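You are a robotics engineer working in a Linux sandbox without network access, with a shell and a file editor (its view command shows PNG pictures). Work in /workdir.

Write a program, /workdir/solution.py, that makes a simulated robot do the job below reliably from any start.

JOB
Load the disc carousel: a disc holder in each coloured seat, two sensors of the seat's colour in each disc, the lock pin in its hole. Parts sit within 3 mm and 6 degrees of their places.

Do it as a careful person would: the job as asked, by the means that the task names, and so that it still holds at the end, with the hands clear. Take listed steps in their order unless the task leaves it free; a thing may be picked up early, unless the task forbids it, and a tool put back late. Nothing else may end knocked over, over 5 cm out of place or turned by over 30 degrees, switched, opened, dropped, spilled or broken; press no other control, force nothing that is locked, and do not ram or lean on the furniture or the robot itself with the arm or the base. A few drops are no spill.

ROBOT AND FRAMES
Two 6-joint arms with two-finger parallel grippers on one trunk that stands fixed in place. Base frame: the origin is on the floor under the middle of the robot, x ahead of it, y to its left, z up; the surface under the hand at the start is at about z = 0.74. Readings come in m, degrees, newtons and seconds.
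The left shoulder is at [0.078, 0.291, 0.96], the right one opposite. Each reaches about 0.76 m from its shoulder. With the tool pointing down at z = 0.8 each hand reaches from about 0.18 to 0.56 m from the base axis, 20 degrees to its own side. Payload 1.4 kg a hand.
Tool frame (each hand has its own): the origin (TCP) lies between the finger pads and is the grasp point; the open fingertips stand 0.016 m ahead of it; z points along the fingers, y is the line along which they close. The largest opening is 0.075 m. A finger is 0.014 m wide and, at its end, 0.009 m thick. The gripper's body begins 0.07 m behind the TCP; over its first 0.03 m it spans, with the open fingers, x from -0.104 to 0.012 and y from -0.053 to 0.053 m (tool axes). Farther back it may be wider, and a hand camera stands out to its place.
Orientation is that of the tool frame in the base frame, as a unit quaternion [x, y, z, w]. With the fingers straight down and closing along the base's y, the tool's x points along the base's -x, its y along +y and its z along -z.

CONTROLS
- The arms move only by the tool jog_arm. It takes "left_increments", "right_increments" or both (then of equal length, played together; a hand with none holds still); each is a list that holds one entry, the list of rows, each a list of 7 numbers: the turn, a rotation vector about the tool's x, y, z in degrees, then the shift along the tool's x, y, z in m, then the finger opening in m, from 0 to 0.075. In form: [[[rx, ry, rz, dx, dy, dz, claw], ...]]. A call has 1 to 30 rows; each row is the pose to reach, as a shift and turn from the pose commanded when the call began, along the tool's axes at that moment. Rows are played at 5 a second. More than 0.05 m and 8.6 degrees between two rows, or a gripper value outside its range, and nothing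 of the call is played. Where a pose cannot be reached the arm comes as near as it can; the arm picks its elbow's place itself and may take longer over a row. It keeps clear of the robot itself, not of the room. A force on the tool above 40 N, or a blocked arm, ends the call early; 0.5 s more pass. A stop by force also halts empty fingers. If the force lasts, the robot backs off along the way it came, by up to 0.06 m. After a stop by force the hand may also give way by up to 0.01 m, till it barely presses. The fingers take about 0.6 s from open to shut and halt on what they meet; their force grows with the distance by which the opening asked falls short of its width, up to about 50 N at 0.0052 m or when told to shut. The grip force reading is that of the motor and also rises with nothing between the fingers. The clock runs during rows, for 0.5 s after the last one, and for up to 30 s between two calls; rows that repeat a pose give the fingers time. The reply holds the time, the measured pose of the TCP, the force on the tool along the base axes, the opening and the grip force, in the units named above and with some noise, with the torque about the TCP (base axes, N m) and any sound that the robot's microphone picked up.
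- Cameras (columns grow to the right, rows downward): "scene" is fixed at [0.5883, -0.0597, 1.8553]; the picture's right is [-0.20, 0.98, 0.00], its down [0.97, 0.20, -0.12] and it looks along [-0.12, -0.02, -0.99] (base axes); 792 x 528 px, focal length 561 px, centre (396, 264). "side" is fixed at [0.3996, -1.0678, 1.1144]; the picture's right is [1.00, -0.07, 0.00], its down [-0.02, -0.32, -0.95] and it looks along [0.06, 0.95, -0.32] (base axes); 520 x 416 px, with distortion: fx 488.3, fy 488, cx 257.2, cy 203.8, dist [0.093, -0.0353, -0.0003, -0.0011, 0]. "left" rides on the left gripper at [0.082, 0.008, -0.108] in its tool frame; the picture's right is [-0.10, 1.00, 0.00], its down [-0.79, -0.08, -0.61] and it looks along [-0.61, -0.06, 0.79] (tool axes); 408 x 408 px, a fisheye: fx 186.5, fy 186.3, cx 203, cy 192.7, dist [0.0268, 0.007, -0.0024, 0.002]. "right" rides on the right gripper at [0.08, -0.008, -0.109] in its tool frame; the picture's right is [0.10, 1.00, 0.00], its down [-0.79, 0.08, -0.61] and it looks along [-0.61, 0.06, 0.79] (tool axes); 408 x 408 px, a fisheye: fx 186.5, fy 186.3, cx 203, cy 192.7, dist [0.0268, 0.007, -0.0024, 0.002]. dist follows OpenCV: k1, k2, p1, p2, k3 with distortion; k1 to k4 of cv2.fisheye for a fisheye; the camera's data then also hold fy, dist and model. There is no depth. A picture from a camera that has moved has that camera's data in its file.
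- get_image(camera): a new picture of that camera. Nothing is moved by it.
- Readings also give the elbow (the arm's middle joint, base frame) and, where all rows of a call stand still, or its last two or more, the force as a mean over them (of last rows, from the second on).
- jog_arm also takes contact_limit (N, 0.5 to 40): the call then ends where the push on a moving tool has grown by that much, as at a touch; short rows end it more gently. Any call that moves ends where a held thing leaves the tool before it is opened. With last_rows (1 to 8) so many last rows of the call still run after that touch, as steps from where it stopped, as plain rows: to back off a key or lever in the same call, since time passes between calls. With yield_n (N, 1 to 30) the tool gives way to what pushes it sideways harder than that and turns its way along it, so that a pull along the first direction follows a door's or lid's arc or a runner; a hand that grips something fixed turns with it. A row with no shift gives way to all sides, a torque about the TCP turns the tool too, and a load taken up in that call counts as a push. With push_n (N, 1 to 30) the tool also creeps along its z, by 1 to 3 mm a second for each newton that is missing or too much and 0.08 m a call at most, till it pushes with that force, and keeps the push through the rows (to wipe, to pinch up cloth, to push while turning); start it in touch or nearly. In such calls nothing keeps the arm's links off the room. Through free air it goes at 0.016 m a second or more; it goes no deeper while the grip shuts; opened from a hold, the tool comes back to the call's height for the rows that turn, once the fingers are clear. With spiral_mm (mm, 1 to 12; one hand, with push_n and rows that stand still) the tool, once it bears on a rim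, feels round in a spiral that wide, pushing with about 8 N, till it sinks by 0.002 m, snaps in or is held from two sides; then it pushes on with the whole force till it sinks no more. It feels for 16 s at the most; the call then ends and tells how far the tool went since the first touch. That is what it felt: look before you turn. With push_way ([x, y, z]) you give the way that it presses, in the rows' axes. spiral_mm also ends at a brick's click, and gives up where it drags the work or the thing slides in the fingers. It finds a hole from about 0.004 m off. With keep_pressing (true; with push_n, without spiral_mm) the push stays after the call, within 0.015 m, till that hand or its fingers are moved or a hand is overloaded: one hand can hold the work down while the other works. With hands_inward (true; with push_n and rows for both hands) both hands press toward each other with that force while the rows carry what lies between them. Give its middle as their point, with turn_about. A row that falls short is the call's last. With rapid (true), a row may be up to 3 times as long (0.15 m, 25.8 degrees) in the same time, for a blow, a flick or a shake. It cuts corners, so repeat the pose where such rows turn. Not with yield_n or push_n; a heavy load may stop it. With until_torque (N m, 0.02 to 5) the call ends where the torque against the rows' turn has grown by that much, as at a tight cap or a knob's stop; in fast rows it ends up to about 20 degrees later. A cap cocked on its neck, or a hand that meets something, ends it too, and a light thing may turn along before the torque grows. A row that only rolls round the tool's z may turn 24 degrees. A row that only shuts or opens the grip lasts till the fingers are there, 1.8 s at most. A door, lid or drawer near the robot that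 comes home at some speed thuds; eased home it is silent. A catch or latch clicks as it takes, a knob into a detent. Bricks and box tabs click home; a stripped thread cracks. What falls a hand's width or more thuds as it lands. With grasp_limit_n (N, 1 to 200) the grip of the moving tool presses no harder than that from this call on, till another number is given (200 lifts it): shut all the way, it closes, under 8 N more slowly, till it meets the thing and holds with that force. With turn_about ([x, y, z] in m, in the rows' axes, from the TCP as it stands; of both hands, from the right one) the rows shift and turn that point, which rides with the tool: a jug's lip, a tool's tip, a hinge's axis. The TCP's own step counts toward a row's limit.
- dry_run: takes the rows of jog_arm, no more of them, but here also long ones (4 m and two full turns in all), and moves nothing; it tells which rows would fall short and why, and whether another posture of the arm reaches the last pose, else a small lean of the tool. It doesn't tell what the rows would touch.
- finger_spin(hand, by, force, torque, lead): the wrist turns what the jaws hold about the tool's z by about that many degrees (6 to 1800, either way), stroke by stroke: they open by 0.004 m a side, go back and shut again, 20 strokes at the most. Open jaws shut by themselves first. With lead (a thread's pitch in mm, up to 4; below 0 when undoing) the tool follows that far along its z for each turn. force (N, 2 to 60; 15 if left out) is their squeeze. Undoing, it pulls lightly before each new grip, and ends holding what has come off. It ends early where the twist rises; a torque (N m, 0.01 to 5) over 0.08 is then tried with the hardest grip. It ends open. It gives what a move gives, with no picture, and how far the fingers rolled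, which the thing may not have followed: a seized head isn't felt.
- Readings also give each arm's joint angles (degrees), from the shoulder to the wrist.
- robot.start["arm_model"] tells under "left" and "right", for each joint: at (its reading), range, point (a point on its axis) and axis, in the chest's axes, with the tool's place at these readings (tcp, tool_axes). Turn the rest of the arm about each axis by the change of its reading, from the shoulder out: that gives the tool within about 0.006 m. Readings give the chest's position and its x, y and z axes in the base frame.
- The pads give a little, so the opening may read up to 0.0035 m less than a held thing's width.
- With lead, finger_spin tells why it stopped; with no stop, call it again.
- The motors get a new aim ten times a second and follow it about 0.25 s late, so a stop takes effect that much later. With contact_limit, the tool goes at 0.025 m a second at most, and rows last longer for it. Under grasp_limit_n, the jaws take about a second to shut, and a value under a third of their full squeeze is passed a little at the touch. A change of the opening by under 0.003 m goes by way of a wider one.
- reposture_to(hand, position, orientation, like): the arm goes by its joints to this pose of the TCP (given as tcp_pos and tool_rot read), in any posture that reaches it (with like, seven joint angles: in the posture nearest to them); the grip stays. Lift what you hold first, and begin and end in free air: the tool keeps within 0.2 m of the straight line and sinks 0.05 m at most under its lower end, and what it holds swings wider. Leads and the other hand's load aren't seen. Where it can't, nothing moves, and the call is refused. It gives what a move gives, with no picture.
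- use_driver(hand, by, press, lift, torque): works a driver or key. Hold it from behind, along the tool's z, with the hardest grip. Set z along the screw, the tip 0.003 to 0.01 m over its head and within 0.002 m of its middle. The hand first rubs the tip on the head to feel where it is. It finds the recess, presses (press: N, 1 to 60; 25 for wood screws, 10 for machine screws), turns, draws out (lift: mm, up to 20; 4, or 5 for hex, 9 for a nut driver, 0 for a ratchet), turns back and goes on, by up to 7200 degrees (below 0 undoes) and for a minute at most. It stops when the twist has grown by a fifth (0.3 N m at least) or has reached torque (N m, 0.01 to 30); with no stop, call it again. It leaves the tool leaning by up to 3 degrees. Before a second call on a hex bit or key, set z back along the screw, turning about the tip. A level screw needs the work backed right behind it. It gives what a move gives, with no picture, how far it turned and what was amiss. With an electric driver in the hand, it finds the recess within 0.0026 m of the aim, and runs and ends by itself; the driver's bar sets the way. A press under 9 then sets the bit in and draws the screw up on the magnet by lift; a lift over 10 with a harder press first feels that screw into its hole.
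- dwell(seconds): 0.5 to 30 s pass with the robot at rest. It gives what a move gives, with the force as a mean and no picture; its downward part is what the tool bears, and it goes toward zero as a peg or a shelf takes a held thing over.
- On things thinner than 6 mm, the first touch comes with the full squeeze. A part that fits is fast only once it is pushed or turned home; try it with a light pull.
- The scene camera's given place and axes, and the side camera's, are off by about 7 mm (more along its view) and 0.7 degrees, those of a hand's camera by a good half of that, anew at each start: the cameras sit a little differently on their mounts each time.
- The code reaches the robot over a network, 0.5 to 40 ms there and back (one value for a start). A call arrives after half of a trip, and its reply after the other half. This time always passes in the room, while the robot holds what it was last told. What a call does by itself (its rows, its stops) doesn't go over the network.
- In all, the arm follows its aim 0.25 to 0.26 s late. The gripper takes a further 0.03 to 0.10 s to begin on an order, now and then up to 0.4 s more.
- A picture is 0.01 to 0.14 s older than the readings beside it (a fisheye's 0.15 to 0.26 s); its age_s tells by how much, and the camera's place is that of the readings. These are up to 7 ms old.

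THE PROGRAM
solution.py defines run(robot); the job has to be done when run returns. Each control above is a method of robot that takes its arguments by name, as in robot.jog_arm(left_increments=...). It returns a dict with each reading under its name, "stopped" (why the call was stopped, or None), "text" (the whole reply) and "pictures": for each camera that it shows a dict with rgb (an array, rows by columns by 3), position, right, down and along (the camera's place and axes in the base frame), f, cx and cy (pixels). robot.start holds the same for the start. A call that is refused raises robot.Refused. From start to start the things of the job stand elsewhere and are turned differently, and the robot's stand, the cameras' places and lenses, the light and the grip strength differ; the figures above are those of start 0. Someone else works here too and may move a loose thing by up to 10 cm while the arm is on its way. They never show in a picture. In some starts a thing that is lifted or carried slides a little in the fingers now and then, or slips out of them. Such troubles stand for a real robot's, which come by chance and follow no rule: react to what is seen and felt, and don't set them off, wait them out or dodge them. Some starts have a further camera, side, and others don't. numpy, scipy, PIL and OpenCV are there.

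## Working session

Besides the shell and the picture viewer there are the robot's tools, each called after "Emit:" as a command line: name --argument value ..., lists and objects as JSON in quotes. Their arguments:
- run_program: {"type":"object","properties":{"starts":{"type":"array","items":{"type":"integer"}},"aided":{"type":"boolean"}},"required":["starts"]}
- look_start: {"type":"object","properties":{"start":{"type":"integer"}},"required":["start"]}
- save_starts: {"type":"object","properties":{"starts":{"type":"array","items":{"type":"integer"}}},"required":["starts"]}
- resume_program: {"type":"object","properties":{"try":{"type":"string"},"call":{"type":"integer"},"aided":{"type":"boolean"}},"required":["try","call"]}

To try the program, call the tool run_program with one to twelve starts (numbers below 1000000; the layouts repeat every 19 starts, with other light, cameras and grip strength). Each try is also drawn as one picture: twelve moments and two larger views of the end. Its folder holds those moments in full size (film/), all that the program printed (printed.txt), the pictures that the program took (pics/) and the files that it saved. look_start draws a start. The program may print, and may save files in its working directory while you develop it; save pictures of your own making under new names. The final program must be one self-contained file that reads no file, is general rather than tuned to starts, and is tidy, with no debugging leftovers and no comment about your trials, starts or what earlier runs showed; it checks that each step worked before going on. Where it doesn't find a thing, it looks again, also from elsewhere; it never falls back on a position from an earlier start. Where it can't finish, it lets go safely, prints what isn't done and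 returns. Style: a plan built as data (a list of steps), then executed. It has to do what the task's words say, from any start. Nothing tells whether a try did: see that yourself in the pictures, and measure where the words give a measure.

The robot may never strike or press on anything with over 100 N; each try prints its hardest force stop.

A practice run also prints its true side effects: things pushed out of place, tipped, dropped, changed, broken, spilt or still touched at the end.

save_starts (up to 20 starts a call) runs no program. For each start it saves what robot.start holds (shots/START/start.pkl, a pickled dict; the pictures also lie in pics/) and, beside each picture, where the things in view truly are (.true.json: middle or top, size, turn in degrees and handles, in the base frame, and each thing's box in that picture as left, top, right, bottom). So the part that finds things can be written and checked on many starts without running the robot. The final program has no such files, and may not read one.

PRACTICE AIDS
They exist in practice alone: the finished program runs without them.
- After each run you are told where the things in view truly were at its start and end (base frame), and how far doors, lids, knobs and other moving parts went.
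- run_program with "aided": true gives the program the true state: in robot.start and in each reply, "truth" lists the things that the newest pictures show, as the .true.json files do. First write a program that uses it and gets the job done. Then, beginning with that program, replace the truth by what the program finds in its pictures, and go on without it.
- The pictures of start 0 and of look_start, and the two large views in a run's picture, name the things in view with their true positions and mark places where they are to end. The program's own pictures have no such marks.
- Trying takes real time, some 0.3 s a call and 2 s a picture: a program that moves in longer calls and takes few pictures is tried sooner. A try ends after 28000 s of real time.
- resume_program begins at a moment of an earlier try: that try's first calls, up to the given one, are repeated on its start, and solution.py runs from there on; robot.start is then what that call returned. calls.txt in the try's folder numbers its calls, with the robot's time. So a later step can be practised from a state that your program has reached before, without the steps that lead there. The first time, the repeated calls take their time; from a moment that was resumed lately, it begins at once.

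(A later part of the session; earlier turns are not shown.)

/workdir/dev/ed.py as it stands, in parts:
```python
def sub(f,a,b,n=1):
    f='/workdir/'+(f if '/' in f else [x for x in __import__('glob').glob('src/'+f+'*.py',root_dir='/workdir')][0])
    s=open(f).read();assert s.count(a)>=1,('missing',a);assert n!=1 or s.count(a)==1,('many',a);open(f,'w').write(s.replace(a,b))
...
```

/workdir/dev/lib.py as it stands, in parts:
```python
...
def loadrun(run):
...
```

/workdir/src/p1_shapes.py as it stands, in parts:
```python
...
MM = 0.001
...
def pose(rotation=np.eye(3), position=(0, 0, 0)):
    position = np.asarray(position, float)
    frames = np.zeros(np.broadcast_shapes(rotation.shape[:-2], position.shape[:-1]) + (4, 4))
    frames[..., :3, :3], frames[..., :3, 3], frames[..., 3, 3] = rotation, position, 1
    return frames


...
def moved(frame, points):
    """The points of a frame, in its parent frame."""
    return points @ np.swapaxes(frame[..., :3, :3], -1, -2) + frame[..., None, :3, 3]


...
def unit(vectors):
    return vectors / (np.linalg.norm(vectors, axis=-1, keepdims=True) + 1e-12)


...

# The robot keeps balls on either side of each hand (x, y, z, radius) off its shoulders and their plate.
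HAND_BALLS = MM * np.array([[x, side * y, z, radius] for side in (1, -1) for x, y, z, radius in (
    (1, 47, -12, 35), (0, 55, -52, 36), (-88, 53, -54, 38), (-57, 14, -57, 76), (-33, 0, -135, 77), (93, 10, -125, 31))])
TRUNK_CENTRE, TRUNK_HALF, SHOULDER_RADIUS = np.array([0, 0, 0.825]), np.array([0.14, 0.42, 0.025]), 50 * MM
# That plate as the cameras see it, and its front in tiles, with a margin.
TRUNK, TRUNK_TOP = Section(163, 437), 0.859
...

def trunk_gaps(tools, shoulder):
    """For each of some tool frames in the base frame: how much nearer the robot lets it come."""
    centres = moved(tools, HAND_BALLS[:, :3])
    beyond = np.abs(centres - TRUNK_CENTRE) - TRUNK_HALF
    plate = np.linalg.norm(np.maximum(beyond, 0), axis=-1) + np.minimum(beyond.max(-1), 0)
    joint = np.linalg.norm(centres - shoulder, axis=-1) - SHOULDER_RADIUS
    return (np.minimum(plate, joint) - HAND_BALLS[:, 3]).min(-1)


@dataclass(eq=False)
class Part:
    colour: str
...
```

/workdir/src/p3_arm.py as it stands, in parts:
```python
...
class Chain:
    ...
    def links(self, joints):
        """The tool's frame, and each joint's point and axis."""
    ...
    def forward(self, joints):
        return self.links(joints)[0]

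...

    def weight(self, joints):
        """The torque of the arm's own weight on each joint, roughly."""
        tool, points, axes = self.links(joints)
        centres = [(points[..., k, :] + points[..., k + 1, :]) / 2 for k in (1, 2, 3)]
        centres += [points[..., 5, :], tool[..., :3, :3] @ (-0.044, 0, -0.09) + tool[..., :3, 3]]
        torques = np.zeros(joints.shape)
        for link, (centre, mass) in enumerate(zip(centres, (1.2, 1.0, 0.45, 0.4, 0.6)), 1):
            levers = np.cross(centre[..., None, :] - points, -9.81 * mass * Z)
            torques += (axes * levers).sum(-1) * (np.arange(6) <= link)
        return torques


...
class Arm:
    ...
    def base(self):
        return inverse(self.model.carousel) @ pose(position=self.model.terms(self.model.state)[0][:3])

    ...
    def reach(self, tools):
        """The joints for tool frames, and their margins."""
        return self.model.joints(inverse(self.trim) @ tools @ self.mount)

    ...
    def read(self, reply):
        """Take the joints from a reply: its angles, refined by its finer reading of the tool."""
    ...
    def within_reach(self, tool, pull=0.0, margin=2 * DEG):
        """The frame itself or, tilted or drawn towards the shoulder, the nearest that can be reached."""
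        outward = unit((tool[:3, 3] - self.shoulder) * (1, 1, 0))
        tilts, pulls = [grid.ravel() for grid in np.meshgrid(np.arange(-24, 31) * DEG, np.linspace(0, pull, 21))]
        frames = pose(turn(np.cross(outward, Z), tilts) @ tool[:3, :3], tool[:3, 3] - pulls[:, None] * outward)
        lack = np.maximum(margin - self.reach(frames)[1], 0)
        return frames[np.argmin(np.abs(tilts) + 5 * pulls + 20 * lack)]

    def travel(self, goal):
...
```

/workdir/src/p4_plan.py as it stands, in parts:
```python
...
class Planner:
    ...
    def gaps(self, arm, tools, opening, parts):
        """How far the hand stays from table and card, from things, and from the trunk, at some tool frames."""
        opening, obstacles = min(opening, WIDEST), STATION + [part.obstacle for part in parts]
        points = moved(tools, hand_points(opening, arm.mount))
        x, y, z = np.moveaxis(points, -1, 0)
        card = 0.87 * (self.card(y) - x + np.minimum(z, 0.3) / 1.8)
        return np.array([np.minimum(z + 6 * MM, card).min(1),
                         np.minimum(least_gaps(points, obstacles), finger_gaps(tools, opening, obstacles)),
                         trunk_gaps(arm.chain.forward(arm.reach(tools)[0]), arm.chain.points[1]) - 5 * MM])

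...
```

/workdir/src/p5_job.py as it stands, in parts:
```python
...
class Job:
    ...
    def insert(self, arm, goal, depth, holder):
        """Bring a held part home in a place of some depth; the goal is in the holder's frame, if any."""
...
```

```bash
cd /workdir && export OMP_NUM_THREADS=1 OPENBLAS_NUM_THREADS=1 && cp -r src tmp/src_032 && cat dev/ed.py && python3 - <<'E'
import sys;sys.path.insert(0,'dev')
from ed import *
sub('p1','''# The robot keeps balls on either side of each hand (x, y, z, radius) off its shoulders and their plate.
HAND_BALLS = MM * np.array([[x, side * y, z, radius] for side in (1, -1) for x, y, z, radius in (
    (1, 47, -12, 35), (0, 55, -52, 36), (-88, 53, -54, 38), (-57, 14, -57, 76), (-33, 0, -135, 77), (93, 10, -125, 31))])
TRUNK_CENTRE, TRUNK_HALF, SHOULDER_RADIUS = np.array([0, 0, 0.825]), np.array([0.14, 0.42, 0.025]), 50 * MM
''','''# The robot keeps balls on either side of each hand (x, y, z, radius) off its upper arm and its shoulder plate.
HAND_BALLS = MM * np.array([[x, side * y, z, radius] for side in (1, -1) for x, y, z, radius in (
    (9, 49, 16, 19), (-5, 42, -10, 38), (1, 55, -45, 32), (-83, 45, -59, 44),
    (-34, 26, -46, 61), (-33, 0, -137, 77), (81, 4, -126, 38))])
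TRUNK_CENTRE, TRUNK_HALF, ARM_RADIUS = np.array([0, 0, 0.8235]), np.array([0.14, 0.42, 0.0235]), 28 * MM
''')
s=open('src/p1_shapes.py').read();a=s.index('def trunk_gaps');b=s.index('@dataclass(eq=False)\nclass Part')
open('src/p1_shapes.py','w').write(s[:a]+s[b:])
sub('p3','''    def weight(self, joints):''','''    def trunk_gaps(self, joints):
        """How much nearer to itself the robot lets the hand come."""
        tool, points, _ = self.links(joints)
        centres = moved(tool, HAND_BALLS[:, :3])
        beyond = np.abs(centres - TRUNK_CENTRE) - TRUNK_HALF
        plate = np.linalg.norm(np.maximum(beyond, 0), axis=-1) + np.minimum(beyond.max(-1), 0)
        offsets, upper = centres - points[..., 1:2, :], unit(points[..., 2:3, :] - points[..., 1:2, :])
        arm = np.linalg.norm(offsets - np.maximum((offsets * upper).sum(-1, keepdims=True), 0) * upper, axis=-1)
        return (np.minimum(plate, arm - ARM_RADIUS) - HAND_BALLS[:, 3]).min(-1)

    def weight(self, joints):''')
sub('p4','trunk_gaps(arm.chain.forward(arm.reach(tools)[0]), arm.chain.points[1]) - 5 * MM','arm.chain.trunk_gaps(arm.reach(tools)[0]) - 5 * MM')
sub('p3','''        return frames[np.argmin(np.abs(tilts) + 5 * pulls + 20 * lack)]
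''','''        return self.off_trunk(frames[np.argmin(np.abs(tilts) + 5 * pulls + 20 * lack)])

    def off_trunk(self, tool):
        """The frame itself or, slid forward between the fingers, the nearest that stays clear of the robot."""
        ahead, shifts = unit(X - tool[0, 1] * tool[:3, 1]), np.arange(40) * MM
        frames = pose(position=shifts[:, None] * ahead) @ tool
        return frames[np.argmin(shifts + 10 * np.maximum(7 * MM - self.chain.trunk_gaps(self.reach(frames)[0]), 0))]
''')
E
sed -n '/^TRUNK_TILES/,+6p' src/p1_shapes.py; cd dev && cd .. && python3 dev/t2.py 16 18 4 8 6 1
```

```text
def sub(f,a,b,n=1):
    f='/workdir/'+(f if '/' in f else [x for x in __import__('glob').glob('src/'+f+'*.py',root_dir='/workdir')][0])
    s=open(f).read();assert s.count(a)>=1,('missing',a);assert n!=1 or s.count(a)==1,('many',a);open(f,'w').write(s.replace(a,b))
def between(f,a,b,new):
    f='/workdir/'+(f if '/' in f else [x for x in __import__('glob').glob('src/'+f+'*.py',root_dir='/workdir')][0])
    s=open(f).read();i=s.index(a);j=s.index(b,i) if b else len(s);open(f,'w').write(s[:i]+new+s[j:])
TRUNK_TILES = [box_points((x - 40, y, 859), (x, y + 25, 859), (2, 2, 1)) for x in (92, 132, 172) for y in range(-450, 450, 25)]


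@dataclass(eq=False)
class Part:
    colour: str
    frame: np.ndarray
== 16 [ 0.33 -0.12]
   black blue [0.21 0.01] l DRAG t-16 w0 sk0 pad-4,31 gap [26, 9, 13]/20 elb 117/123 c10.1 ->[-0.11  0.18]
   green outer [ 0.2  -0.27] r ROUGH t-16 w25 sk0 pad0,35 gap [30, 8, 10]/16 elb 142/80 c7.7 ->[ 0.16 -0.3 ]
   blue outer [ 0.59 -0.35] r ROUGH t-16 w19 sk0 pad0,35 gap [14, 20, 160]/15 elb 58/69 c5.3 ->[-0.09  0.2 ]
   yellow outer [ 0.17 -0.38] r ROUGH t-32 w25 sk0 pad-2,35 gap [25, 6, 7]/20 elb 128/93 c9.9 ->[ 0.16 -0.3 ]
   orange  [ 0.28 -0.6 ] r t-0 w22 sk0 pad0,39 gap [36, 20, 140]/20 elb 103/72 c5.0 ->[-0.08  0.2 ]
  t 31.7
== 18 [ 0.38 -0.12]
   black blue [0.22 0.03] l t-8 w58 sk0 pad0,19 gap [14, 20, 9]/14 elb 126/114 c6.1 ->[-0.1   0.18]
   blue outer [ 0.44 -0.27] r t-16 w11 sk0 pad0,28 gap [23, 6, 124]/20 elb 64/59 c4.0 ->[-0.08  0.18]
   purple outer [ 0.33 -0.27] r t-24 w11 sk0 pad-7,28 gap [22, 5, 35]/12 elb 156/74 c7.1 ->[ 0.06 -0.3 ]
   red outer [ 0.28 -0.26] r t-8 w11 sk0 pad0,27 gap [22, 11, 15]/14 elb 153/75 c3.2 ->[-0.12  0.21]
   yellow outer [ 0.21 -0.24] r ROUGH t-16 w24 sk0 pad0,35 gap [30, 7, 12]/20 elb 142/59 c5.7 ->[-0.08  0.18]
  t 10.9
== 4 [ 0.38 -0.17]
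   blue outer [ 0.25 -0.28] r t-8 w11 sk0 pad0,27 gap [22, 7, 26]/19 elb 147/80 c3.5 ->[-0.09  0.2 ]
  t 11.4
== 8 [ 0.38 -0.07]
   green outer [ 0.22 -0.3 ] r t-8 w25 sk0 pad0,33 gap [29, 15, 21]/20 elb 141/58 c4.3 ->[-0.03  0.2 ]
   purple outer [ 0.43 -0.22] r t-8 w25 sk0 pad0,33 gap [29, 5, 180]/13 elb 112/108 c5.2 ->[ 0.06 -0.3 ]
   red outer [ 0.2  -0.11] l ROUGH t45 w25 sk0 pad-1,35 gap [30, 3, 6]/20 elb 73/132 c16.9 ->[-0.08  0.2 ]
   yellow outer [ 0.52 -0.01] r ROUGH t16 w19 sk0 pad0,35 gap [30, 6, 99]/19 elb 39/95 c8.2 ->[-0.12  0.15]
   orange  [ 0.22 -0.24] r t-0 w22 sk0 pad0,39 gap [36, 17, 15]/20 elb 147/71 c3.1 ->[-0.12  0.15]
  t 24.1
== 6 [ 0.38 -0.07]
   black blue [0.51 0.07] l t8 w58 sk0 pad0,19 gap [9, 20, 130]/14 elb 48/139 c6.1 ->[-0.12  0.22]
   blue outer [ 0.29 -0.19] l ROUGH t22 w21 sk0 pad4,35 gap [30, 6, 38]/13 elb 42/134 c10.2 ->[-0.12  0.15]
   red outer [ 0.22 -0.38] r t-8 w25 sk0 pad0,33 gap [29, 12, 33]/20 elb 141/58 c4.1 ->[-0.03  0.2 ]
  t 13.9
== 1 [ 0.38 -0.02]
   green outer [0.22 0.04] l t-32 w11 sk0 pad-7,28 gap [18, 5, 6]/18 elb 141/64 c7.2 ->[0.08 0.21]
   blue outer [0.4  0.13] l t-24 w11 sk0 pad7,28 gap [22, 9, 148]/20 elb 126/136 c6.3 ->[-0.09  0.18]
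   yellow outer [ 0.29 -0.15] r t-24 w11 sk0 pad7,28 gap [22, 7, 71]/20 elb 134/92 c5.5 ->[ 0.1 -0.3]
  t 20.2
```

```bash
cd /workdir && python3 - <<'E'
import sys;sys.path.insert(0,'dev')
from ed import *
sub('p3','''        ahead, shifts = unit(X - tool[0, 1] * tool[:3, 1]), np.arange(40) * MM
        frames = pose(position=shifts[:, None] * ahead) @ tool
''','''        ahead, across, shifts = self.base[:3, 0], tool[:3, 1], np.arange(40) * MM
        frames = pose(position=shifts[:, None] * unit(ahead - ahead @ across * across)) @ tool
''')
E
grep -n -B22 -A14 "TROUBLE the right" runs/032_start27/log.txt | cut -c1-230
```

```text
564- 590     refit yellow 58/58 [-0.1 0.4 -0.0][0.0 0.0 0.4] at [-63.2 46.2 57.0] -36.7
565- 590   sits yellow off [-0.3 -0.6 -0.0][0.0 0.0 -0.3]
566- 590 STEP yellow sensor in the outer slot loose 2
567- 590  TAKE right yel[139.2 64.0 29.0]145/0.93 ROUGH tilt 22 w [19.0] pad [0.0 0.0 34.9] skew [0. 0.] cost 8.3 last False
568- 594   look r True 46 1.02 tip moved [1.0 -1.4 -0.2] q [33, 61, 45, 53, 93, 11]
569- 594     refit yellow 25/26 [0.9 0.2 -0.0][0.0 0.0 -0.5] at [138.4 64.3 -0.0] 144.0
570- 595   line z [58.2] miss [-1.1 0.1 0.3] F [-2.9, -1.6, 1.5]
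571- 597   look r True 42 0.93 tip moved [0.0 -0.1 -0.1] q [33, 62, 53, 46, 94, 11]
572- 597     refit yellow 16/16 [0.3 0.7 -0.1][0.0 0.0 0.1] at [137.7 64.0 -0.1] 144.1
573- 597   settle True 0 [-0.4 0.4 0.3] -> [-0.4 0.4 0.3][-0.0 -0.0 -0.3]
574- 598   line z [44.1] miss [0.4 0.5 0.2] F [-4.9, -3.4, 2.0]
575- 598   settle True 0 [0.4 0.5 0.2] -> [0.4 0.5 0.2][0.2 -0.1 0.2]
576- 600   look r True 38 0.86 tip moved [-0.4 0.4 0.3] q [33, 63, 54, 43, 93, 11]
577- 600     refit yellow 0/0 [0.0 0.0 0.0][0.0 0.0 0.0] at [137.7 64.0 -0.1] 144.1
578- 601   grip [0.0 9.0] 50.0
579- 601   held off [0.2 0.4 -0.5][0.2 -0.1 -0.0]
580- 602   line z [49.7] miss [-2.3 -1.4 -3.4] F [-10.0, -6.1, 0.9]
581- 603   line z [66.3] miss [-2.7 -2.0 -6.6] F [0.3, 0.3, -1.8]
582- 604   line z [94.7] miss [-1.3 -1.0 -23.6] F [-8.1, -5.1, -11.7]
583- 604  DOWN yel[-120.0 150.0 29.0]-150/0.00 tilt 22
584- 605 TEXT {'stopped': 'stopped in row 10 (right hand): the force on the tool passed its limit at 40 N (the readings are from after the stop); the commanded pose is now the measured one', 'stops so far': '1, the hardest at 40 N
585- 606 TEXT {'stops so far': '1, the hardest at 40 N'}
586: 606 TROUBLE the right arm was stopped: stopped in row 10 (right hand): the force on the tool passed its limit at 40 N (the readings are from after the stop); the commanded pose is now the measured one
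587- 606  DOWN yel[90.0 -165.0 29.0]30/0.00 tilt 22
588- 607 TEXT {'stopped': 'stopped in row 8 (right hand): the force on the tool passed its limit at 40 N (the readings are from after the stop); the commanded pose is now the measured one', 'stops so far': '2, the hardest at 40 N'
589- 608 TEXT {'stops so far': '2, the hardest at 40 N'}
590: 608 TROUBLE the right arm was stopped: stopped in row 8 (right hand): the force on the tool passed its limit at 40 N (the readings are from after the stop); the commanded pose is now the measured one
591- 608  DOWN yel[135.0 -150.0 29.0]30/0.00 tilt 22
592- 609 TEXT {'stops so far': '2, the hardest at 40 N'}
593- 610 TEXT {'stops so far': '2, the hardest at 40 N'}
594- 611 TEXT {'stops so far': '2, the hardest at 40 N'}
595- 612 TEXT {'stops so far': '2, the hardest at 40 N'}
596- 613   look r False 20 1.0 tip moved [-0.0 0.0 0.1] q [13, 55, 63, 70, 112, 106]
597- 613     refit yellow 10/58 [0.5 0.9 -1.4][-0.0 -0.0 0.0] at [135.4 -148.0 24.4] 29.7
598- 613     refit yellow 10/58 [0.5 0.9 -1.5][-0.0 -0.0 0.0] at [135.4 -148.0 24.3] 29.7
599- 614 TEXT {'stops so far': '2, the hardest at 40 N'}
600- 614   line z [54.1] miss [0.4 0.3 -0.1] F [1.1, -0.4, 1.1]
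601- 615 TEXT {'stops so far': '2, the hardest at 40 N'}
602- 616   look r False 18 1.0 tip moved [-0.4 -0.1 0.2] q [13, 56, 64, 67, 112, 106]
603- 616     refit yellow 11/58 [-0.0 -0.0 0.0][-0.0 0.0 0.0] at [134.8 -149.8 8.1] 30.2
604- 616     refit yellow 11/58 [-0.0 -0.0 0.0][-0.0 0.0 0.0] at [134.8 -149.8 8.1] 30.2
```

```bash
cd /workdir && grep -n -B60 -A45 "doesn't go in" runs/032_start52/log.txt | cut -c1-200
```

```text
39-  87     refit black 85/99 [0.1 0.1 0.2][0.0 -0.1 -0.0] at [92.8 -0.1 49.3] 0.1
40-  87   MISSED [-1.1 0.7 -2.7] next [0.1 -0.1 -1.0]
41-  88   line z [79.9] miss [-1.0 1.1 -4.8] F [-0.8, 0.1, -1.5]
42-  95   settle True 7 [-0.3 1.1 -0.3] -> [0.6 -0.3 4.7][-0.0 -0.3 0.1]
43-  96   dip [8.2] moved [-1.2 1.3 -4.7] F [-5.9, 5.9, 0.8]
44-  97   press [8.9 0.0] moved [0.7 0.7 -1.1] F [-0.1, -2.0, 4.8]
45-  98   press [7.8 3.0] moved [0.2 0.9 -1.3] F [-5.3, 3.7, 3.3]
46- 100   look l True 125 0.96 tip moved [-0.2 -1.0 1.1] q [47, 66, 49, 56, 114, -107]
47- 100     refit black 88/99 [-0.1 -0.1 -0.1][-0.1 0.1 0.1] at [93.0 0.4 49.4] -0.0
48- 100   MISSED [0.4 -0.2 -2.6] next [-0.3 -0.3 -1.9]
49- 101   line z [79.0] miss [-0.1 0.1 -4.0] F [0.3, -0.5, -1.7]
50- 107   settle True 6 [1.2 0.9 0.4] -> [-0.7 0.2 3.8][0.2 -0.4 -0.2]
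51- 108   dip [7.3] moved [-1.1 1.2 -3.9] F [-6.4, 8.8, -0.2]
52- 109   press [8.0 0.0] moved [1.0 -0.2 -0.6] F [3.0, -3.6, 4.2]
53- 110   press [7.4 3.0] moved [1.3 0.7 -0.6] F [-3.8, 1.1, 3.7]
54- 112   look l True 125 0.98 tip moved [-0.1 -0.7 0.9] q [47, 66, 50, 55, 115, -108]
55- 112     refit black 89/99 [-0.1 -0.0 -0.1][-0.1 0.1 -0.0] at [92.9 0.0 49.5] -0.2
56- 112   MISSED [-1.3 0.2 -2.5] next [-0.2 -0.5 -2.1]
57- 113   line z [78.2] miss [-0.9 0.2 -3.6] F [0.2, -0.1, -2.0]
58- 118   settle True 5 [0.2 0.8 0.1] -> [-0.0 -0.1 4.6][0.1 -0.5 -0.2]
59- 119   dip [8.2] moved [-1.4 1.6 -4.8] F [-7.9, 8.5, 0.1]
60- 120   press [7.9 0.0] moved [0.8 0.2 -1.0] F [1.3, -3.0, 3.8]
61- 121   press [6.8 3.0] moved [1.0 0.6 0.1] F [-8.3, 8.1, 1.5]
62- 123   look l True 127 0.98 tip moved [-0.6 0.0 0.6] q [47, 66, 49, 56, 115, -107]
63- 123     refit black 88/99 [-0.0 -0.0 -0.0][-0.0 0.0 0.1] at [92.6 0.7 49.5] -0.0
64- 123   MISSED [-0.6 -0.2 -2.5] next [0.3 0.4 -2.0]
65- 124   line z [78.0] miss [-0.6 0.7 -2.6] F [-2.3, 3.0, -1.9]
66- 127   settle True 3 [-0.6 1.2 0.8] -> [-0.0 -0.5 2.8][0.5 -0.8 0.3]
67- 128   dip [6.2] moved [-0.3 0.4 -1.6] F [3.0, -4.0, 0.4]
68- 129   press [9.0 0.0] moved [0.8 2.3 -2.1] F [2.8, -5.0, 4.9]
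69- 130   press [7.0 0.0] moved [-0.1 0.0 -0.5] F [1.4, -4.9, 5.0]
70- 131   press [6.4 3.0] moved [-0.2 -0.2 -0.3] F [-5.4, 2.8, 3.3]
71- 133   look l True 128 0.98 tip moved [-0.5 -1.5 1.4] q [47, 66, 50, 55, 116, -107]
72- 133     refit black 91/99 [0.1 0.0 0.1][0.1 -0.2 0.1] at [92.7 0.3 49.7] 0.1
73- 133   MISSED [0.5 -0.4 -2.3] next [0.3 0.8 -2.0]
74- 134   line z [77.9] miss [-1.1 0.3 -3.2] F [3.1, -3.7, -2.1]
75- 141   settle True 7 [-0.7 -0.1 0.3] -> [-0.5 0.1 4.1][0.0 -1.1 -0.4]
76- 142   dip [7.7] moved [-0.3 0.3 -3.4] F [-4.1, 4.7, 0.3]
77- 143   press [8.7 0.0] moved [0.7 1.0 -1.4] F [1.1, -4.0, 4.3]
78- 144   press [7.3 3.0] moved [0.4 -0.2 -0.1] F [-6.4, 6.3, 2.4]
79- 146   look l True 123 0.97 tip moved [0.5 -0.7 1.1] q [47, 65, 52, 53, 115, -108]
80- 146     refit black 91/99 [0.0 0.0 0.1][0.0 -0.0 0.0] at [94.0 0.2 50.4] -0.4
81- 146   MISSED [0.4 0.1 -1.6] next [-0.5 -1.3 -2.0]
82- 147   line z [78.3] miss [-1.3 1.2 -3.5] F [-4.1, 4.9, -1.4]
83- 152   settle True 5 [1.0 2.9 0.5] -> [0.3 0.1 3.9][-0.5 -0.8 -0.4]
84- 153   dip [7.4] moved [-1.2 1.5 -3.9] F [-4.0, 4.6, 1.7]
85- 154   press [8.0 0.0] moved [1.2 1.5 -0.5] F [2.6, -5.3, 4.1]
86- 155   press [7.5 3.0] moved [0.4 -0.5 -0.6] F [-2.0, -1.0, 3.4]
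87- 157   look l True 124 0.98 tip moved [0.1 -0.5 1.2] q [47, 65, 52, 53, 115, -108]
88- 157     refit black 90/99 [0.1 0.0 0.2][0.1 -0.3 0.1] at [93.3 -0.2 50.3] -0.5
89- 157   MISSED [-0.6 -0.7 -1.7] next [2.9 0.5 -2.0]
90- 158   line z [78.0] miss [-1.1 1.2 -3.0] F [1.4, -1.2, -1.8]
91- 166   settle False 8 [-2.9 0.8 0.8] -> [0.8 1.1 3.5][-0.2 -1.3 -0.5]
92- 167   dip [6.9] moved [-0.0 0.0 -0.2] F [-0.5, 0.0, 1.6]
93- 168   press [9.0 0.0] moved [3.6 1.6 -1.2] F [3.5, -5.2, 4.1]
94- 169   press [9.0 3.0] moved [3.4 -2.5 -0.1] F [-6.3, 6.0, 2.4]
95- 171   look l True 107 0.96 tip moved [0.8 0.2 0.6] q [46, 65, 52, 51, 115, -109]
96- 171     refit black 92/99 [0.0 -0.0 -0.4][0.1 -0.2 0.1] at [104.3 0.2 52.2] -0.3
97- 171   MISSED [4.3 0.9 0.2] next [-0.4 1.5 -1.7]
98- 172   line z [80.1] miss [-0.0 0.1 -2.4] F [3.7, -5.4, -2.5]
99: 172 TROUBLE the part doesn't go in
100- 172  DOWN bla[60.0 270.0 10.8]-135/0.00 tilt -24
101- 177   look l False 4 1.0 tip moved [-1.0 -0.5 -0.3] q [-8, 58, 72, 59, 67, 62]
102- 177     refit black 97/99 [-0.0 0.1 -0.1][0.0 0.1 -0.1] at [58.7 270.8 21.4] -134.7
103- 178   line z [32.9] miss [-1.5 -0.2 -3.4] F [-4.6, -1.1, 0.6]
104- 180   look l False 0 0.0 tip moved [0.2 0.0 0.3] q [-8, 60, 72, 57, 66, 62]
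105- 180     refit black 98/99 [0.0 -0.1 0.2][-0.0 -0.0 0.1] at [58.6 269.9 5.1] -135.0
106- 180   settle True 0 [-1.4 -0.1 0.1] -> [-1.4 -0.1 0.1][0.1 0.2 0.0]
107- 181   line z [21.1] miss [-1.5 0.2 4.3] F [-7.4, -2.3, 3.4]
108- 183   look l False 0 0.0 tip moved [0.1 -0.0 0.4] q [-8, 61, 72, 56, 66, 62]
109- 183     refit black 98/99 [-0.0 0.0 0.0][0.0 0.0 -0.0] at [58.6 270.1 1.2] -135.0
110- 184   grip [74.0 74.6] 0.0
111- 185   line z [60.9] miss [-2.0 -0.2 -2.7] F [2.1, 0.2, -2.3]
112- 187   look l False 25 1.0 tip moved [-0.1 0.1 -0.2] q [-8, 57, 72, 61, 66, 62]
113- 187     refit black 112/112 [-0.2 -0.0 0.0][0.0 0.0 -0.2] at [58.7 270.3 0.0] -135.3
114- 187  TAKE left bla[-31.2 330.2 10.8]-42/0.84  tilt 28 w [58.0] pad [0.0 0.0 23.2] skew [0. 0.] cost 5.3 last True
115- 192   look l False 94 0.48 tip moved [-0.0 -0.0 0.0] q [-8, 17, 124, 25, 64, -66]
116- 192     refit black 115/119 [0.0 -0.0 0.0][0.0 0.0 0.0] at [-30.6 328.4 0.0] -42.4
117- 193   line z [45.0] miss [-0.1 0.1 -0.1] F [1.0, 1.1, 2.4]
118- 195   look l False 37 0.23 tip moved [0.1 0.0 0.1] q [-8, 23, 127, 16, 64, -66]
119- 195     refit black 103/111 [0.8 -0.5 0.4][0.0 0.0 -0.3] at [-30.4 327.5 0.4] -42.7
120- 195   settle True 0 [-0.2 1.1 -0.5] -> [-0.2 1.1 -0.5][0.1 0.0 0.6]
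121- 196   line z [32.4] miss [-0.8 -0.0 -1.2] F [0.3, 1.0, 2.9]
122- 196   settle True 0 [-0.7 -0.0 -1.2] -> [-0.7 -0.0 -1.2][-0.0 0.3 -0.1]
123- 198   look l False 8 0.14 tip moved [0.2 -0.0 0.1] q [-8, 26, 127, 14, 64, -66]
124- 198     refit black 83/100 [0.0 0.1 -0.0][0.0 0.0 0.7] at [-30.3 327.6 0.4] -42.0
125- 199   grip [0.0 56.7] 54.2
126- 199   held off [0.3 -0.2 1.1][-0.3 -0.0 0.5]
127- 200   line z [66.3] miss [-3.5 -0.4 -1.8] F [-1.4, 0.2, -2.1]
128- 200  PUT [92.0 0.0 46.0]
129- 205   look l True 188 0.89 tip moved [0.3 0.7 -0.5] q [37, 55, 55, 42, 99, 16]
130- 205     refit black 70/88 [-0.4 0.1 0.3][-0.2 -0.3 0.3] at [90.8 0.8 74.8] 0.5
131- 206   line z [88.6] miss [-0.8 1.1 -2.3] F [-0.9, 0.0, 0.8]
132- 208   look l True 173 0.84 tip moved [-0.9 -1.4 0.0] q [37, 57, 57, 39, 98, 16]
133- 208     refit black 60/88 [0.4 -0.2 0.0][-0.3 -0.8 0.3] at [90.4 -0.4 55.8] 0.2
134- 208     refit black 61/88 [0.7 -0.3 -0.1][-0.3 -1.1 0.6] at [90.7 -0.5 55.6] 0.5
135- 211   settle True 3 [-2.4 0.3 3.8] -> [-0.2 0.2 4.2][0.1 -0.6 0.3]
136- 212   dip [7.7] moved [-2.2 1.7 -5.6] F [-5.9, 4.0, -0.3]
137- 213   press [8.5 0.0] moved [0.3 -0.3 -0.7] F [4.5, -3.2, 6.2]
138- 214   press [7.8 3.0] moved [2.0 -1.4 -4.6] F [-6.3, 5.1, 0.4]
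139- 216   look l True 143 0.77 tip moved [0.5 0.1 0.2] q [37, 57, 58, 37, 99, 16]
140- 216     refit black 55/81 [1.8 -0.4 -0.2][0.9 2.7 -0.0] at [95.2 -0.8 45.2] 0.5
141- 216     refit black 55/81 [2.0 -0.5 -0.3][1.0 2.8 0.1] at [95.3 -0.8 45.0] 0.6
142- 217   grip [65.0 64.6] 0.1
143- 218   line z [111.1] miss [-1.1 1.6 -4.0] F [-1.6, -0.4, -2.0]
144- 220   look l True 182 0.72 tip moved [-1.0 0.1 -0.5] q [36, 56, 53, 44, 99, 16]
```

```bash
cd /workdir && export OMP_NUM_THREADS=1 OPENBLAS_NUM_THREADS=1 && sed -n 13,39p runs/032_start52/log.txt | cut -c1-200; cat > dev/k8.py <<'E'
from lib import *
LOG,NOTES,V=loadrun('032_52')
for i in sorted(V):
    if 60<i<175:
        t=[x for x in V[i].truth if 'disc' in x['name'] and x['centre'][2]>0.755]
        print(i,[(x['centre'],x['yaw'],{k:v for k,v in x.items() if k not in('centre','yaw','name','box','size','handles')}) for x in t])
E
python3 dev/k8.py | cut -c1-250; grep -h -A14 ROUGH runs/03[12]_*/log.txt | grep -E "ROUGH|grip" | cut -c1-130
```

```text
  58 STEP disc holder in the purple seat loose [('ora', 0.95), ('pur', 0.84), ('red', 0.91), ('blu', 0.91), ('pur', 0.89), ('blu', 0.9), ('gre', 0.83), ('gre', 0.83), ('red', 0.92), ('yel', 0.81), ('y
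  58  TAKE left bla[29.9 461.8 10.8]-73/0.79  tilt -24 w [58.0] pad [0.0 0.0 20.0] skew [0. 0.] cost 5.2 last True
  62   look l False 0 0.0 tip moved [0.1 0.1 -0.2] q [-35, 36, 105, 32, 65, 100]
  62     refit black 107/108 [-0.0 -0.0 0.0][0.0 0.0 0.0] at [25.6 463.3 0.0] -70.7
  63   line z [42.2] miss [-0.4 1.1 -1.2] F [0.8, -0.3, 1.0]
  65   look l False 0 0.0 tip moved [0.0 0.0 -0.0] q [-36, 41, 108, 24, 65, 101]
  65     refit black 106/114 [1.7 -0.0 -0.1][0.0 0.0 -0.3] at [26.1 461.6 -0.1] -71.0
  66   settle True 1 [-0.9 2.7 -1.1] -> [-0.8 0.5 -1.1][-0.3 0.0 -0.1]
  67   line z [29.1] miss [-0.6 0.8 -1.0] F [-0.1, 2.3, 0.8]
  67   settle True 0 [-0.6 0.8 -1.0] -> [-0.6 0.8 -1.0][-0.0 0.1 0.2]
  69   look l False 0 0.0 tip moved [0.1 0.0 -0.0] q [-36, 42, 109, 21, 66, 102]
  69     refit black 65/112 [0.1 0.5 -0.0][0.0 0.0 -0.8] at [26.6 461.7 -0.1] -71.8
  70   grip [0.0 56.6] 53.8
  70   held off [1.1 0.8 1.0][0.3 0.1 -0.8]
  71   line z [63.0] miss [-2.7 -1.8 -3.2] F [0.0, 0.0, -1.8]
  71  PUT [92.0 0.0 46.0]
  76   look l True 131 0.98 tip moved [0.6 0.2 0.3] q [47, 66, 44, 63, 112, -107]
  76     refit black 86/99 [-0.0 -0.1 3.2][-0.5 0.6 0.5] at [88.5 -1.0 70.5] 0.1
  77   line z [82.9] miss [-2.2 -0.5 -4.6] F [1.9, -0.9, 0.8]
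  79   look l True 124 0.99 tip moved [-0.6 0.8 -0.1] q [47, 66, 47, 59, 113, -107]
  79     refit black 85/99 [0.0 0.1 0.3][0.0 -0.1 -0.0] at [89.0 0.4 53.5] -0.1
  82   settle True 3 [-3.3 0.8 1.5] -> [-0.7 0.3 2.4][0.3 0.1 0.1]
  83   dip [5.9] moved [-0.9 1.0 -4.3] F [-0.4, 1.4, 0.6]
  84   press [8.1 0.0] moved [1.4 0.1 -0.9] F [1.1, -3.3, 3.9]
  85   press [7.2 3.0] moved [0.6 0.6 -1.3] F [-5.3, 3.2, 1.3]
  87   look l True 122 0.93 tip moved [-0.2 -1.6 1.2] q [47, 67, 48, 57, 114, -107]
  87     refit black 85/99 [0.1 0.1 0.2][0.0 -0.1 -0.0] at [92.8 -0.1 49.3] 0.1
62 []
65 []
69 []
76 [([0.517, -0.021, 0.82], 90.0, {'tilt': 1, 'foot_top_z': [0.809, 0.83]})]
79 [([0.518, -0.02, 0.803], 90.0, {'tilt': 1, 'foot_top_z': [0.792, 0.814]})]
87 [([0.521, -0.021, 0.799], 90.0, {'tilt': 2, 'foot_top_z': [0.788, 0.81]})]
100 [([0.521, -0.02, 0.799], 90.0, {'tilt': 2, 'foot_top_z': [0.788, 0.81]})]
112 [([0.521, -0.02, 0.799], 90.0, {'tilt': 2, 'foot_top_z': [0.787, 0.811]})]
123 [([0.521, -0.02, 0.799], 90.0, {'tilt': 2, 'foot_top_z': [0.788, 0.811]})]
133 [([0.521, -0.02, 0.799], 90.0, {'tilt': 4, 'foot_top_z': [0.787, 0.811]})]
146 [([0.522, -0.02, 0.799], 89.0, {'tilt': 3, 'foot_top_z': [0.787, 0.811]})]
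157 [([0.521, -0.02, 0.799], 89.0, {'tilt': 2, 'foot_top_z': [0.788, 0.811]})]
171 [([0.532, -0.02, 0.802], 90.0, {'tilt': 4, 'foot_top_z': [0.79, 0.814]})]
 355  TAKE right blu[-90.1 -119.8 29.0]1/0.87 ROUGH tilt -16 w [17.0] pad [-1.9 -4.6 34.6] skew [0. 0.] cost 9.5 last False
 367   grip [0.0 9.0] 60.1
  58  TAKE right red[-181.1 -38.5 29.0]32/0.89 ROUGH tilt 8 w [24.0] pad [0.0 0.0 33.9] skew [0. 0.] cost -86.2 last False
  70   grip [0.0 25.3] 49.8
 595  TAKE right yel[139.1 64.3 29.0]145/0.93 ROUGH tilt 22 w [19.0] pad [0.0 0.0 34.9] skew [0. 0.] cost 8.3 last False
 608   grip [0.0 9.0] 49.5
  58  TAKE right pur[151.9 -44.7 29.0]139/0.85 ROUGH tilt 41 w [24.0] pad [-4.3 -2.5 35.3] skew [0. 0.] cost -85.6 last False
  71   grip [0.0 25.6] 53.8
 372  TAKE right blu[63.8 -131.8 29.0]86/0.86 ROUGH tilt -16 w [24.0] pad [-4.3 -2.5 34.6] skew [0. 0.] cost 8.1 last False
 383   grip [0.0 25.6] 57.9
 557  TAKE right red[-62.8 -136.0 29.0]61/0.86 ROUGH tilt -16 w [28.0] pad [0.0 0.0 23.6] skew [0. 0.] cost 6.9 last False
 569   grip [0.0 24.8] 58.5
 324  TAKE right gre[193.9 -73.5 29.0]147/0.87 ROUGH tilt 37 w [21.0] pad [0.0 0.0 35.3] skew [0. 0.] cost 8.7 last False
 343   grip [0.0 9.0] 50.3
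 372  TAKE right blu[-58.0 -146.2 29.0]53/0.93 ROUGH tilt -8 w [25.0] pad [-0.0 0.0 33.9] skew [0. 0.] cost 5.2 last False
 385   grip [0.0 25.9] 58.4
  58  TAKE right yel[-163.6 12.4 29.0]12/0.84 ROUGH tilt 0 w [25.0] pad [-4.8 1.3 33.0] skew [0. 0.] cost -82.4 last False
  71   grip [0.0 25.7] 54.2
 312  TAKE right gre[-95.8 -121.1 29.0]33/0.84 ROUGH tilt -16 w [24.0] pad [0.0 0.0 34.6] skew [0. 0.] cost 7.6 last False
 330   grip [0.0 25.6] 50.6
 358  TAKE right blu[-90.1 -120.1 29.0]3/0.85 ROUGH tilt -16 w [17.0] pad [-1.9 -4.6 34.6] skew [0. 0.] cost 9.1 last False
 375   grip [0.0 9.0] 60.0
  58  TAKE right red[-181.1 -38.3 29.0]31/0.86 ROUGH tilt 8 w [25.0] pad [0.0 0.0 33.9] skew [0. 0.] cost -86.2 last False
  70   grip [0.0 25.5] 49.8
 590  TAKE right yel[139.2 64.0 29.0]145/0.93 ROUGH tilt 22 w [19.0] pad [0.0 0.0 34.9] skew [0. 0.] cost 8.3 last False
 601   grip [0.0 9.0] 50.0
  58  TAKE right pur[151.9 -44.7 29.0]139/0.85 ROUGH tilt 41 w [24.0] pad [-4.3 -2.5 35.3] skew [0. 0.] cost -85.4 last False
  74   grip [0.0 9.0] 53.8
 245  TAKE left bla[128.9 131.8 10.8]-178/0.93 ROUGH tilt -24 w [57.0] pad [0.2 -2.5 20.0] skew [0. 0.] cost 10.8 last False
 257   grip [0.0 55.3] 53.6
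 433  TAKE right gre[-132.2 -150.2 29.0]135/0.92 ROUGH tilt -24 w [28.0] pad [-5.0 -0.7 24.0] skew [0. 0.] cost 25.8 last False
 446   grip [0.0 23.8] 53.3
 554  TAKE right blu[261.3 -237.1 29.0]120/0.92 ROUGH tilt -8 w [25.0] pad [0.0 0.0 22.9] skew [0. 0.] cost 5.3 last False
 573   grip [0.0 23.3] 53.4
 815  TAKE right yel[-158.6 -264.0 29.0]150/0.71 ROUGH tilt -32 w [24.0] pad [-4.3 -2.5 35.3] skew [0. 0.] cost 19.4 last False
 817  TAKE right yel[-158.6 -264.0 29.0]150/0.71 ROUGH tilt -32 w [24.0] pad [-4.3 -2.5 35.3] skew [0. 0.] cost 26.4 last False
 819  TAKE right yel[-158.6 -264.0 29.0]150/0.71 ROUGH tilt -16 w [28.0] pad [-4.3 -2.5 23.6] skew [0. 0.] cost 31.1 last False
 821  TAKE right yel[-158.6 -264.0 29.0]150/0.71 ROUGH tilt -24 w [28.0] pad [-4.6 -1.9 24.0] skew [0. 0.] cost 37.0 last False
 823  TAKE right yel[-158.6 -264.0 29.0]150/0.71 ROUGH tilt -32 w [24.0] pad [-4.3 -2.5 35.3] skew [0. 0.] cost 42.6 last False
 825  TAKE right yel[-158.6 -264.0 29.0]150/0.71 ROUGH tilt -16 w [28.0] pad [-4.3 -2.5 23.6] skew [0. 0.] cost 47.3 last False
 827  TAKE right yel[-158.6 -264.0 29.0]150/0.71 ROUGH tilt -32 w [25.0] pad [-4.6 -1.9 35.3] skew [0. 0.] cost 52.4 last False
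 829  TAKE right yel[-158.6 -264.0 29.0]150/0.71 ROUGH tilt -16 w [28.0] pad [-4.6 -1.9 23.6] skew [0. 0.] cost 58.3 last False
 831  TAKE right yel[-158.6 -264.0 29.0]150/0.71 ROUGH tilt -24 w [28.0] pad [-4.3 -2.5 24.0] skew [0. 0.] cost 63.4 last False
 833  TAKE right yel[-158.6 -264.0 29.0]150/0.71 ROUGH tilt -32 w [25.0] pad [-4.6 -1.9 35.3] skew [0. 0.] cost 68.6 last False
 835  TAKE right yel[-158.6 -264.0 29.0]150/0.71 ROUGH tilt -8 w [28.0] pad [-4.6 -1.9 22.9] skew [0. 0.] cost 72.4 last False
 837  TAKE right yel[-158.6 -264.0 29.0]150/0.71 ROUGH tilt -32 w [24.0] pad [-4.3 -2.5 35.3] skew [0. 0.] cost 77.7 last False
 517  TAKE right pur[-52.0 -151.1 29.0]138/0.76 ROUGH tilt -8 w [19.0] pad [-0.0 -0.0 33.9] skew [0. 0.] cost 5.2 last False
 534   grip [0.0 9.1] 58.1
 733  TAKE right yel[-174.1 -114.5 29.0]120/0.91 ROUGH tilt -16 w [24.0] pad [0.0 0.0 34.6] skew [0. 0.] cost 6.8 last False
 745   grip [0.0 25.3] 58.1
 326  TAKE right gre[194.2 -73.5 29.0]146/0.87 ROUGH tilt 37 w [21.0] pad [0.0 0.0 35.3] skew [0. 0.] cost 8.8 last False
 340   grip [0.0 9.2] 49.9
 500  TAKE right pur[-49.2 -140.9 29.0]141/0.77 ROUGH tilt 0 w [17.0] pad [0.0 0.0 33.0] skew [0. 0.] cost 8.4 last False
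 512   grip [0.0 9.1] 50.1
 272  TAKE right gre[-157.3 -109.3 29.0]120/0.88 ROUGH tilt -16 w [25.0] pad [0.0 0.0 34.6] skew [0. 0.] cost 8.6 last False
 285   grip [0.0 24.6] 58.7
 522  TAKE right red[-53.5 -147.9 29.0]109/0.92 ROUGH tilt -8 w [24.0] pad [0.0 0.0 33.9] skew [0. 0.] cost 5.1 last False
 534   grip [0.0 24.8] 58.7
 616  TAKE right yel[-106.7 -106.7 29.0]64/0.84 ROUGH tilt -8 w [25.0] pad [-5.0 -0.7 33.9] skew [0. 0.] cost 12.5 last False
 629   grip [0.0 24.0] 58.9
 293  TAKE right gre[-87.9 -121.7 29.0]112/0.88 ROUGH tilt 33 w [19.0] pad [-2.5 4.3 35.3] skew [0. 0.] cost 11.3 last False
 305   grip [0.0 9.1] 55.2
 720  TAKE right yel[109.9 -119.5 29.0]-2/0.91 ROUGH tilt 33 w [24.0] pad [0.0 0.0 35.3] skew [0. 0.] cost 9.1 last False
 737   grip [0.0 24.5] 55.2
 360  TAKE left blu[-153.3 -17.3 29.0]65/0.82 ROUGH tilt 16 w [21.0] pad [-0.0 -0.0 34.6] skew [0. 0.] cost 8.4 last False
 372   grip [0.0 9.0] 60.3
 504  TAKE right pur[92.0 -122.9 29.0]85/0.88 ROUGH tilt 0 w [24.0] pad [0.0 0.0 33.0] skew [0. 0.] cost 8.4 last False
 521   grip [0.0 25.4] 60.2
 441  TAKE right pur[-56.3 -141.1 29.0]133/0.87 ROUGH tilt -16 w [21.0] pad [0.0 0.0 23.6] skew [0. 0.] cost 7.2 last False
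 454   grip [0.0 9.3] 52.9
```

```bash
cd /workdir && export OMP_NUM_THREADS=1 OPENBLAS_NUM_THREADS=1 && rm -f tmp/a.png; cat dev/v2.py; python3 dev/v2.py 4 75 032_52:99 032_52:122 032_52:170
```

```text
from lib import *
# v2.py scale half RUN:idx ...
s,half=int(sys.argv[1]),int(sys.argv[2]);ims=[];C={}
for a in sys.argv[3:]:
    r,i=a.split(':');i=int(i)
    if r not in C: C[r]=loadrun(r)[2]
    v=C[r][i]
    centre=None
    if v.refits and half<200: centre=v.project(Part(v.refits[-1][0],v.refits[-1][1]['frame']).head[None])[0]
    for b in crop(v,s,half,centre=centre):
        b=b.copy();cv2.putText(b,a,(3,14),0,0.5,(255,255,0),1);ims.append(b)
n=min(len(ims),max(2,1700//(2*half*s)//2*2));ims+=[ims[0]*0]*(-len(ims)%n)
sv('a.png',np.vstack([np.hstack(ims[i:i+n]) for i in range(0,len(ims),n)]))Traceback (most recent call last):
  File "/workdir/dev/v2.py", line 7, in <module>
    v=C[r][i]
      ~~~~^^^
KeyError: 99
```

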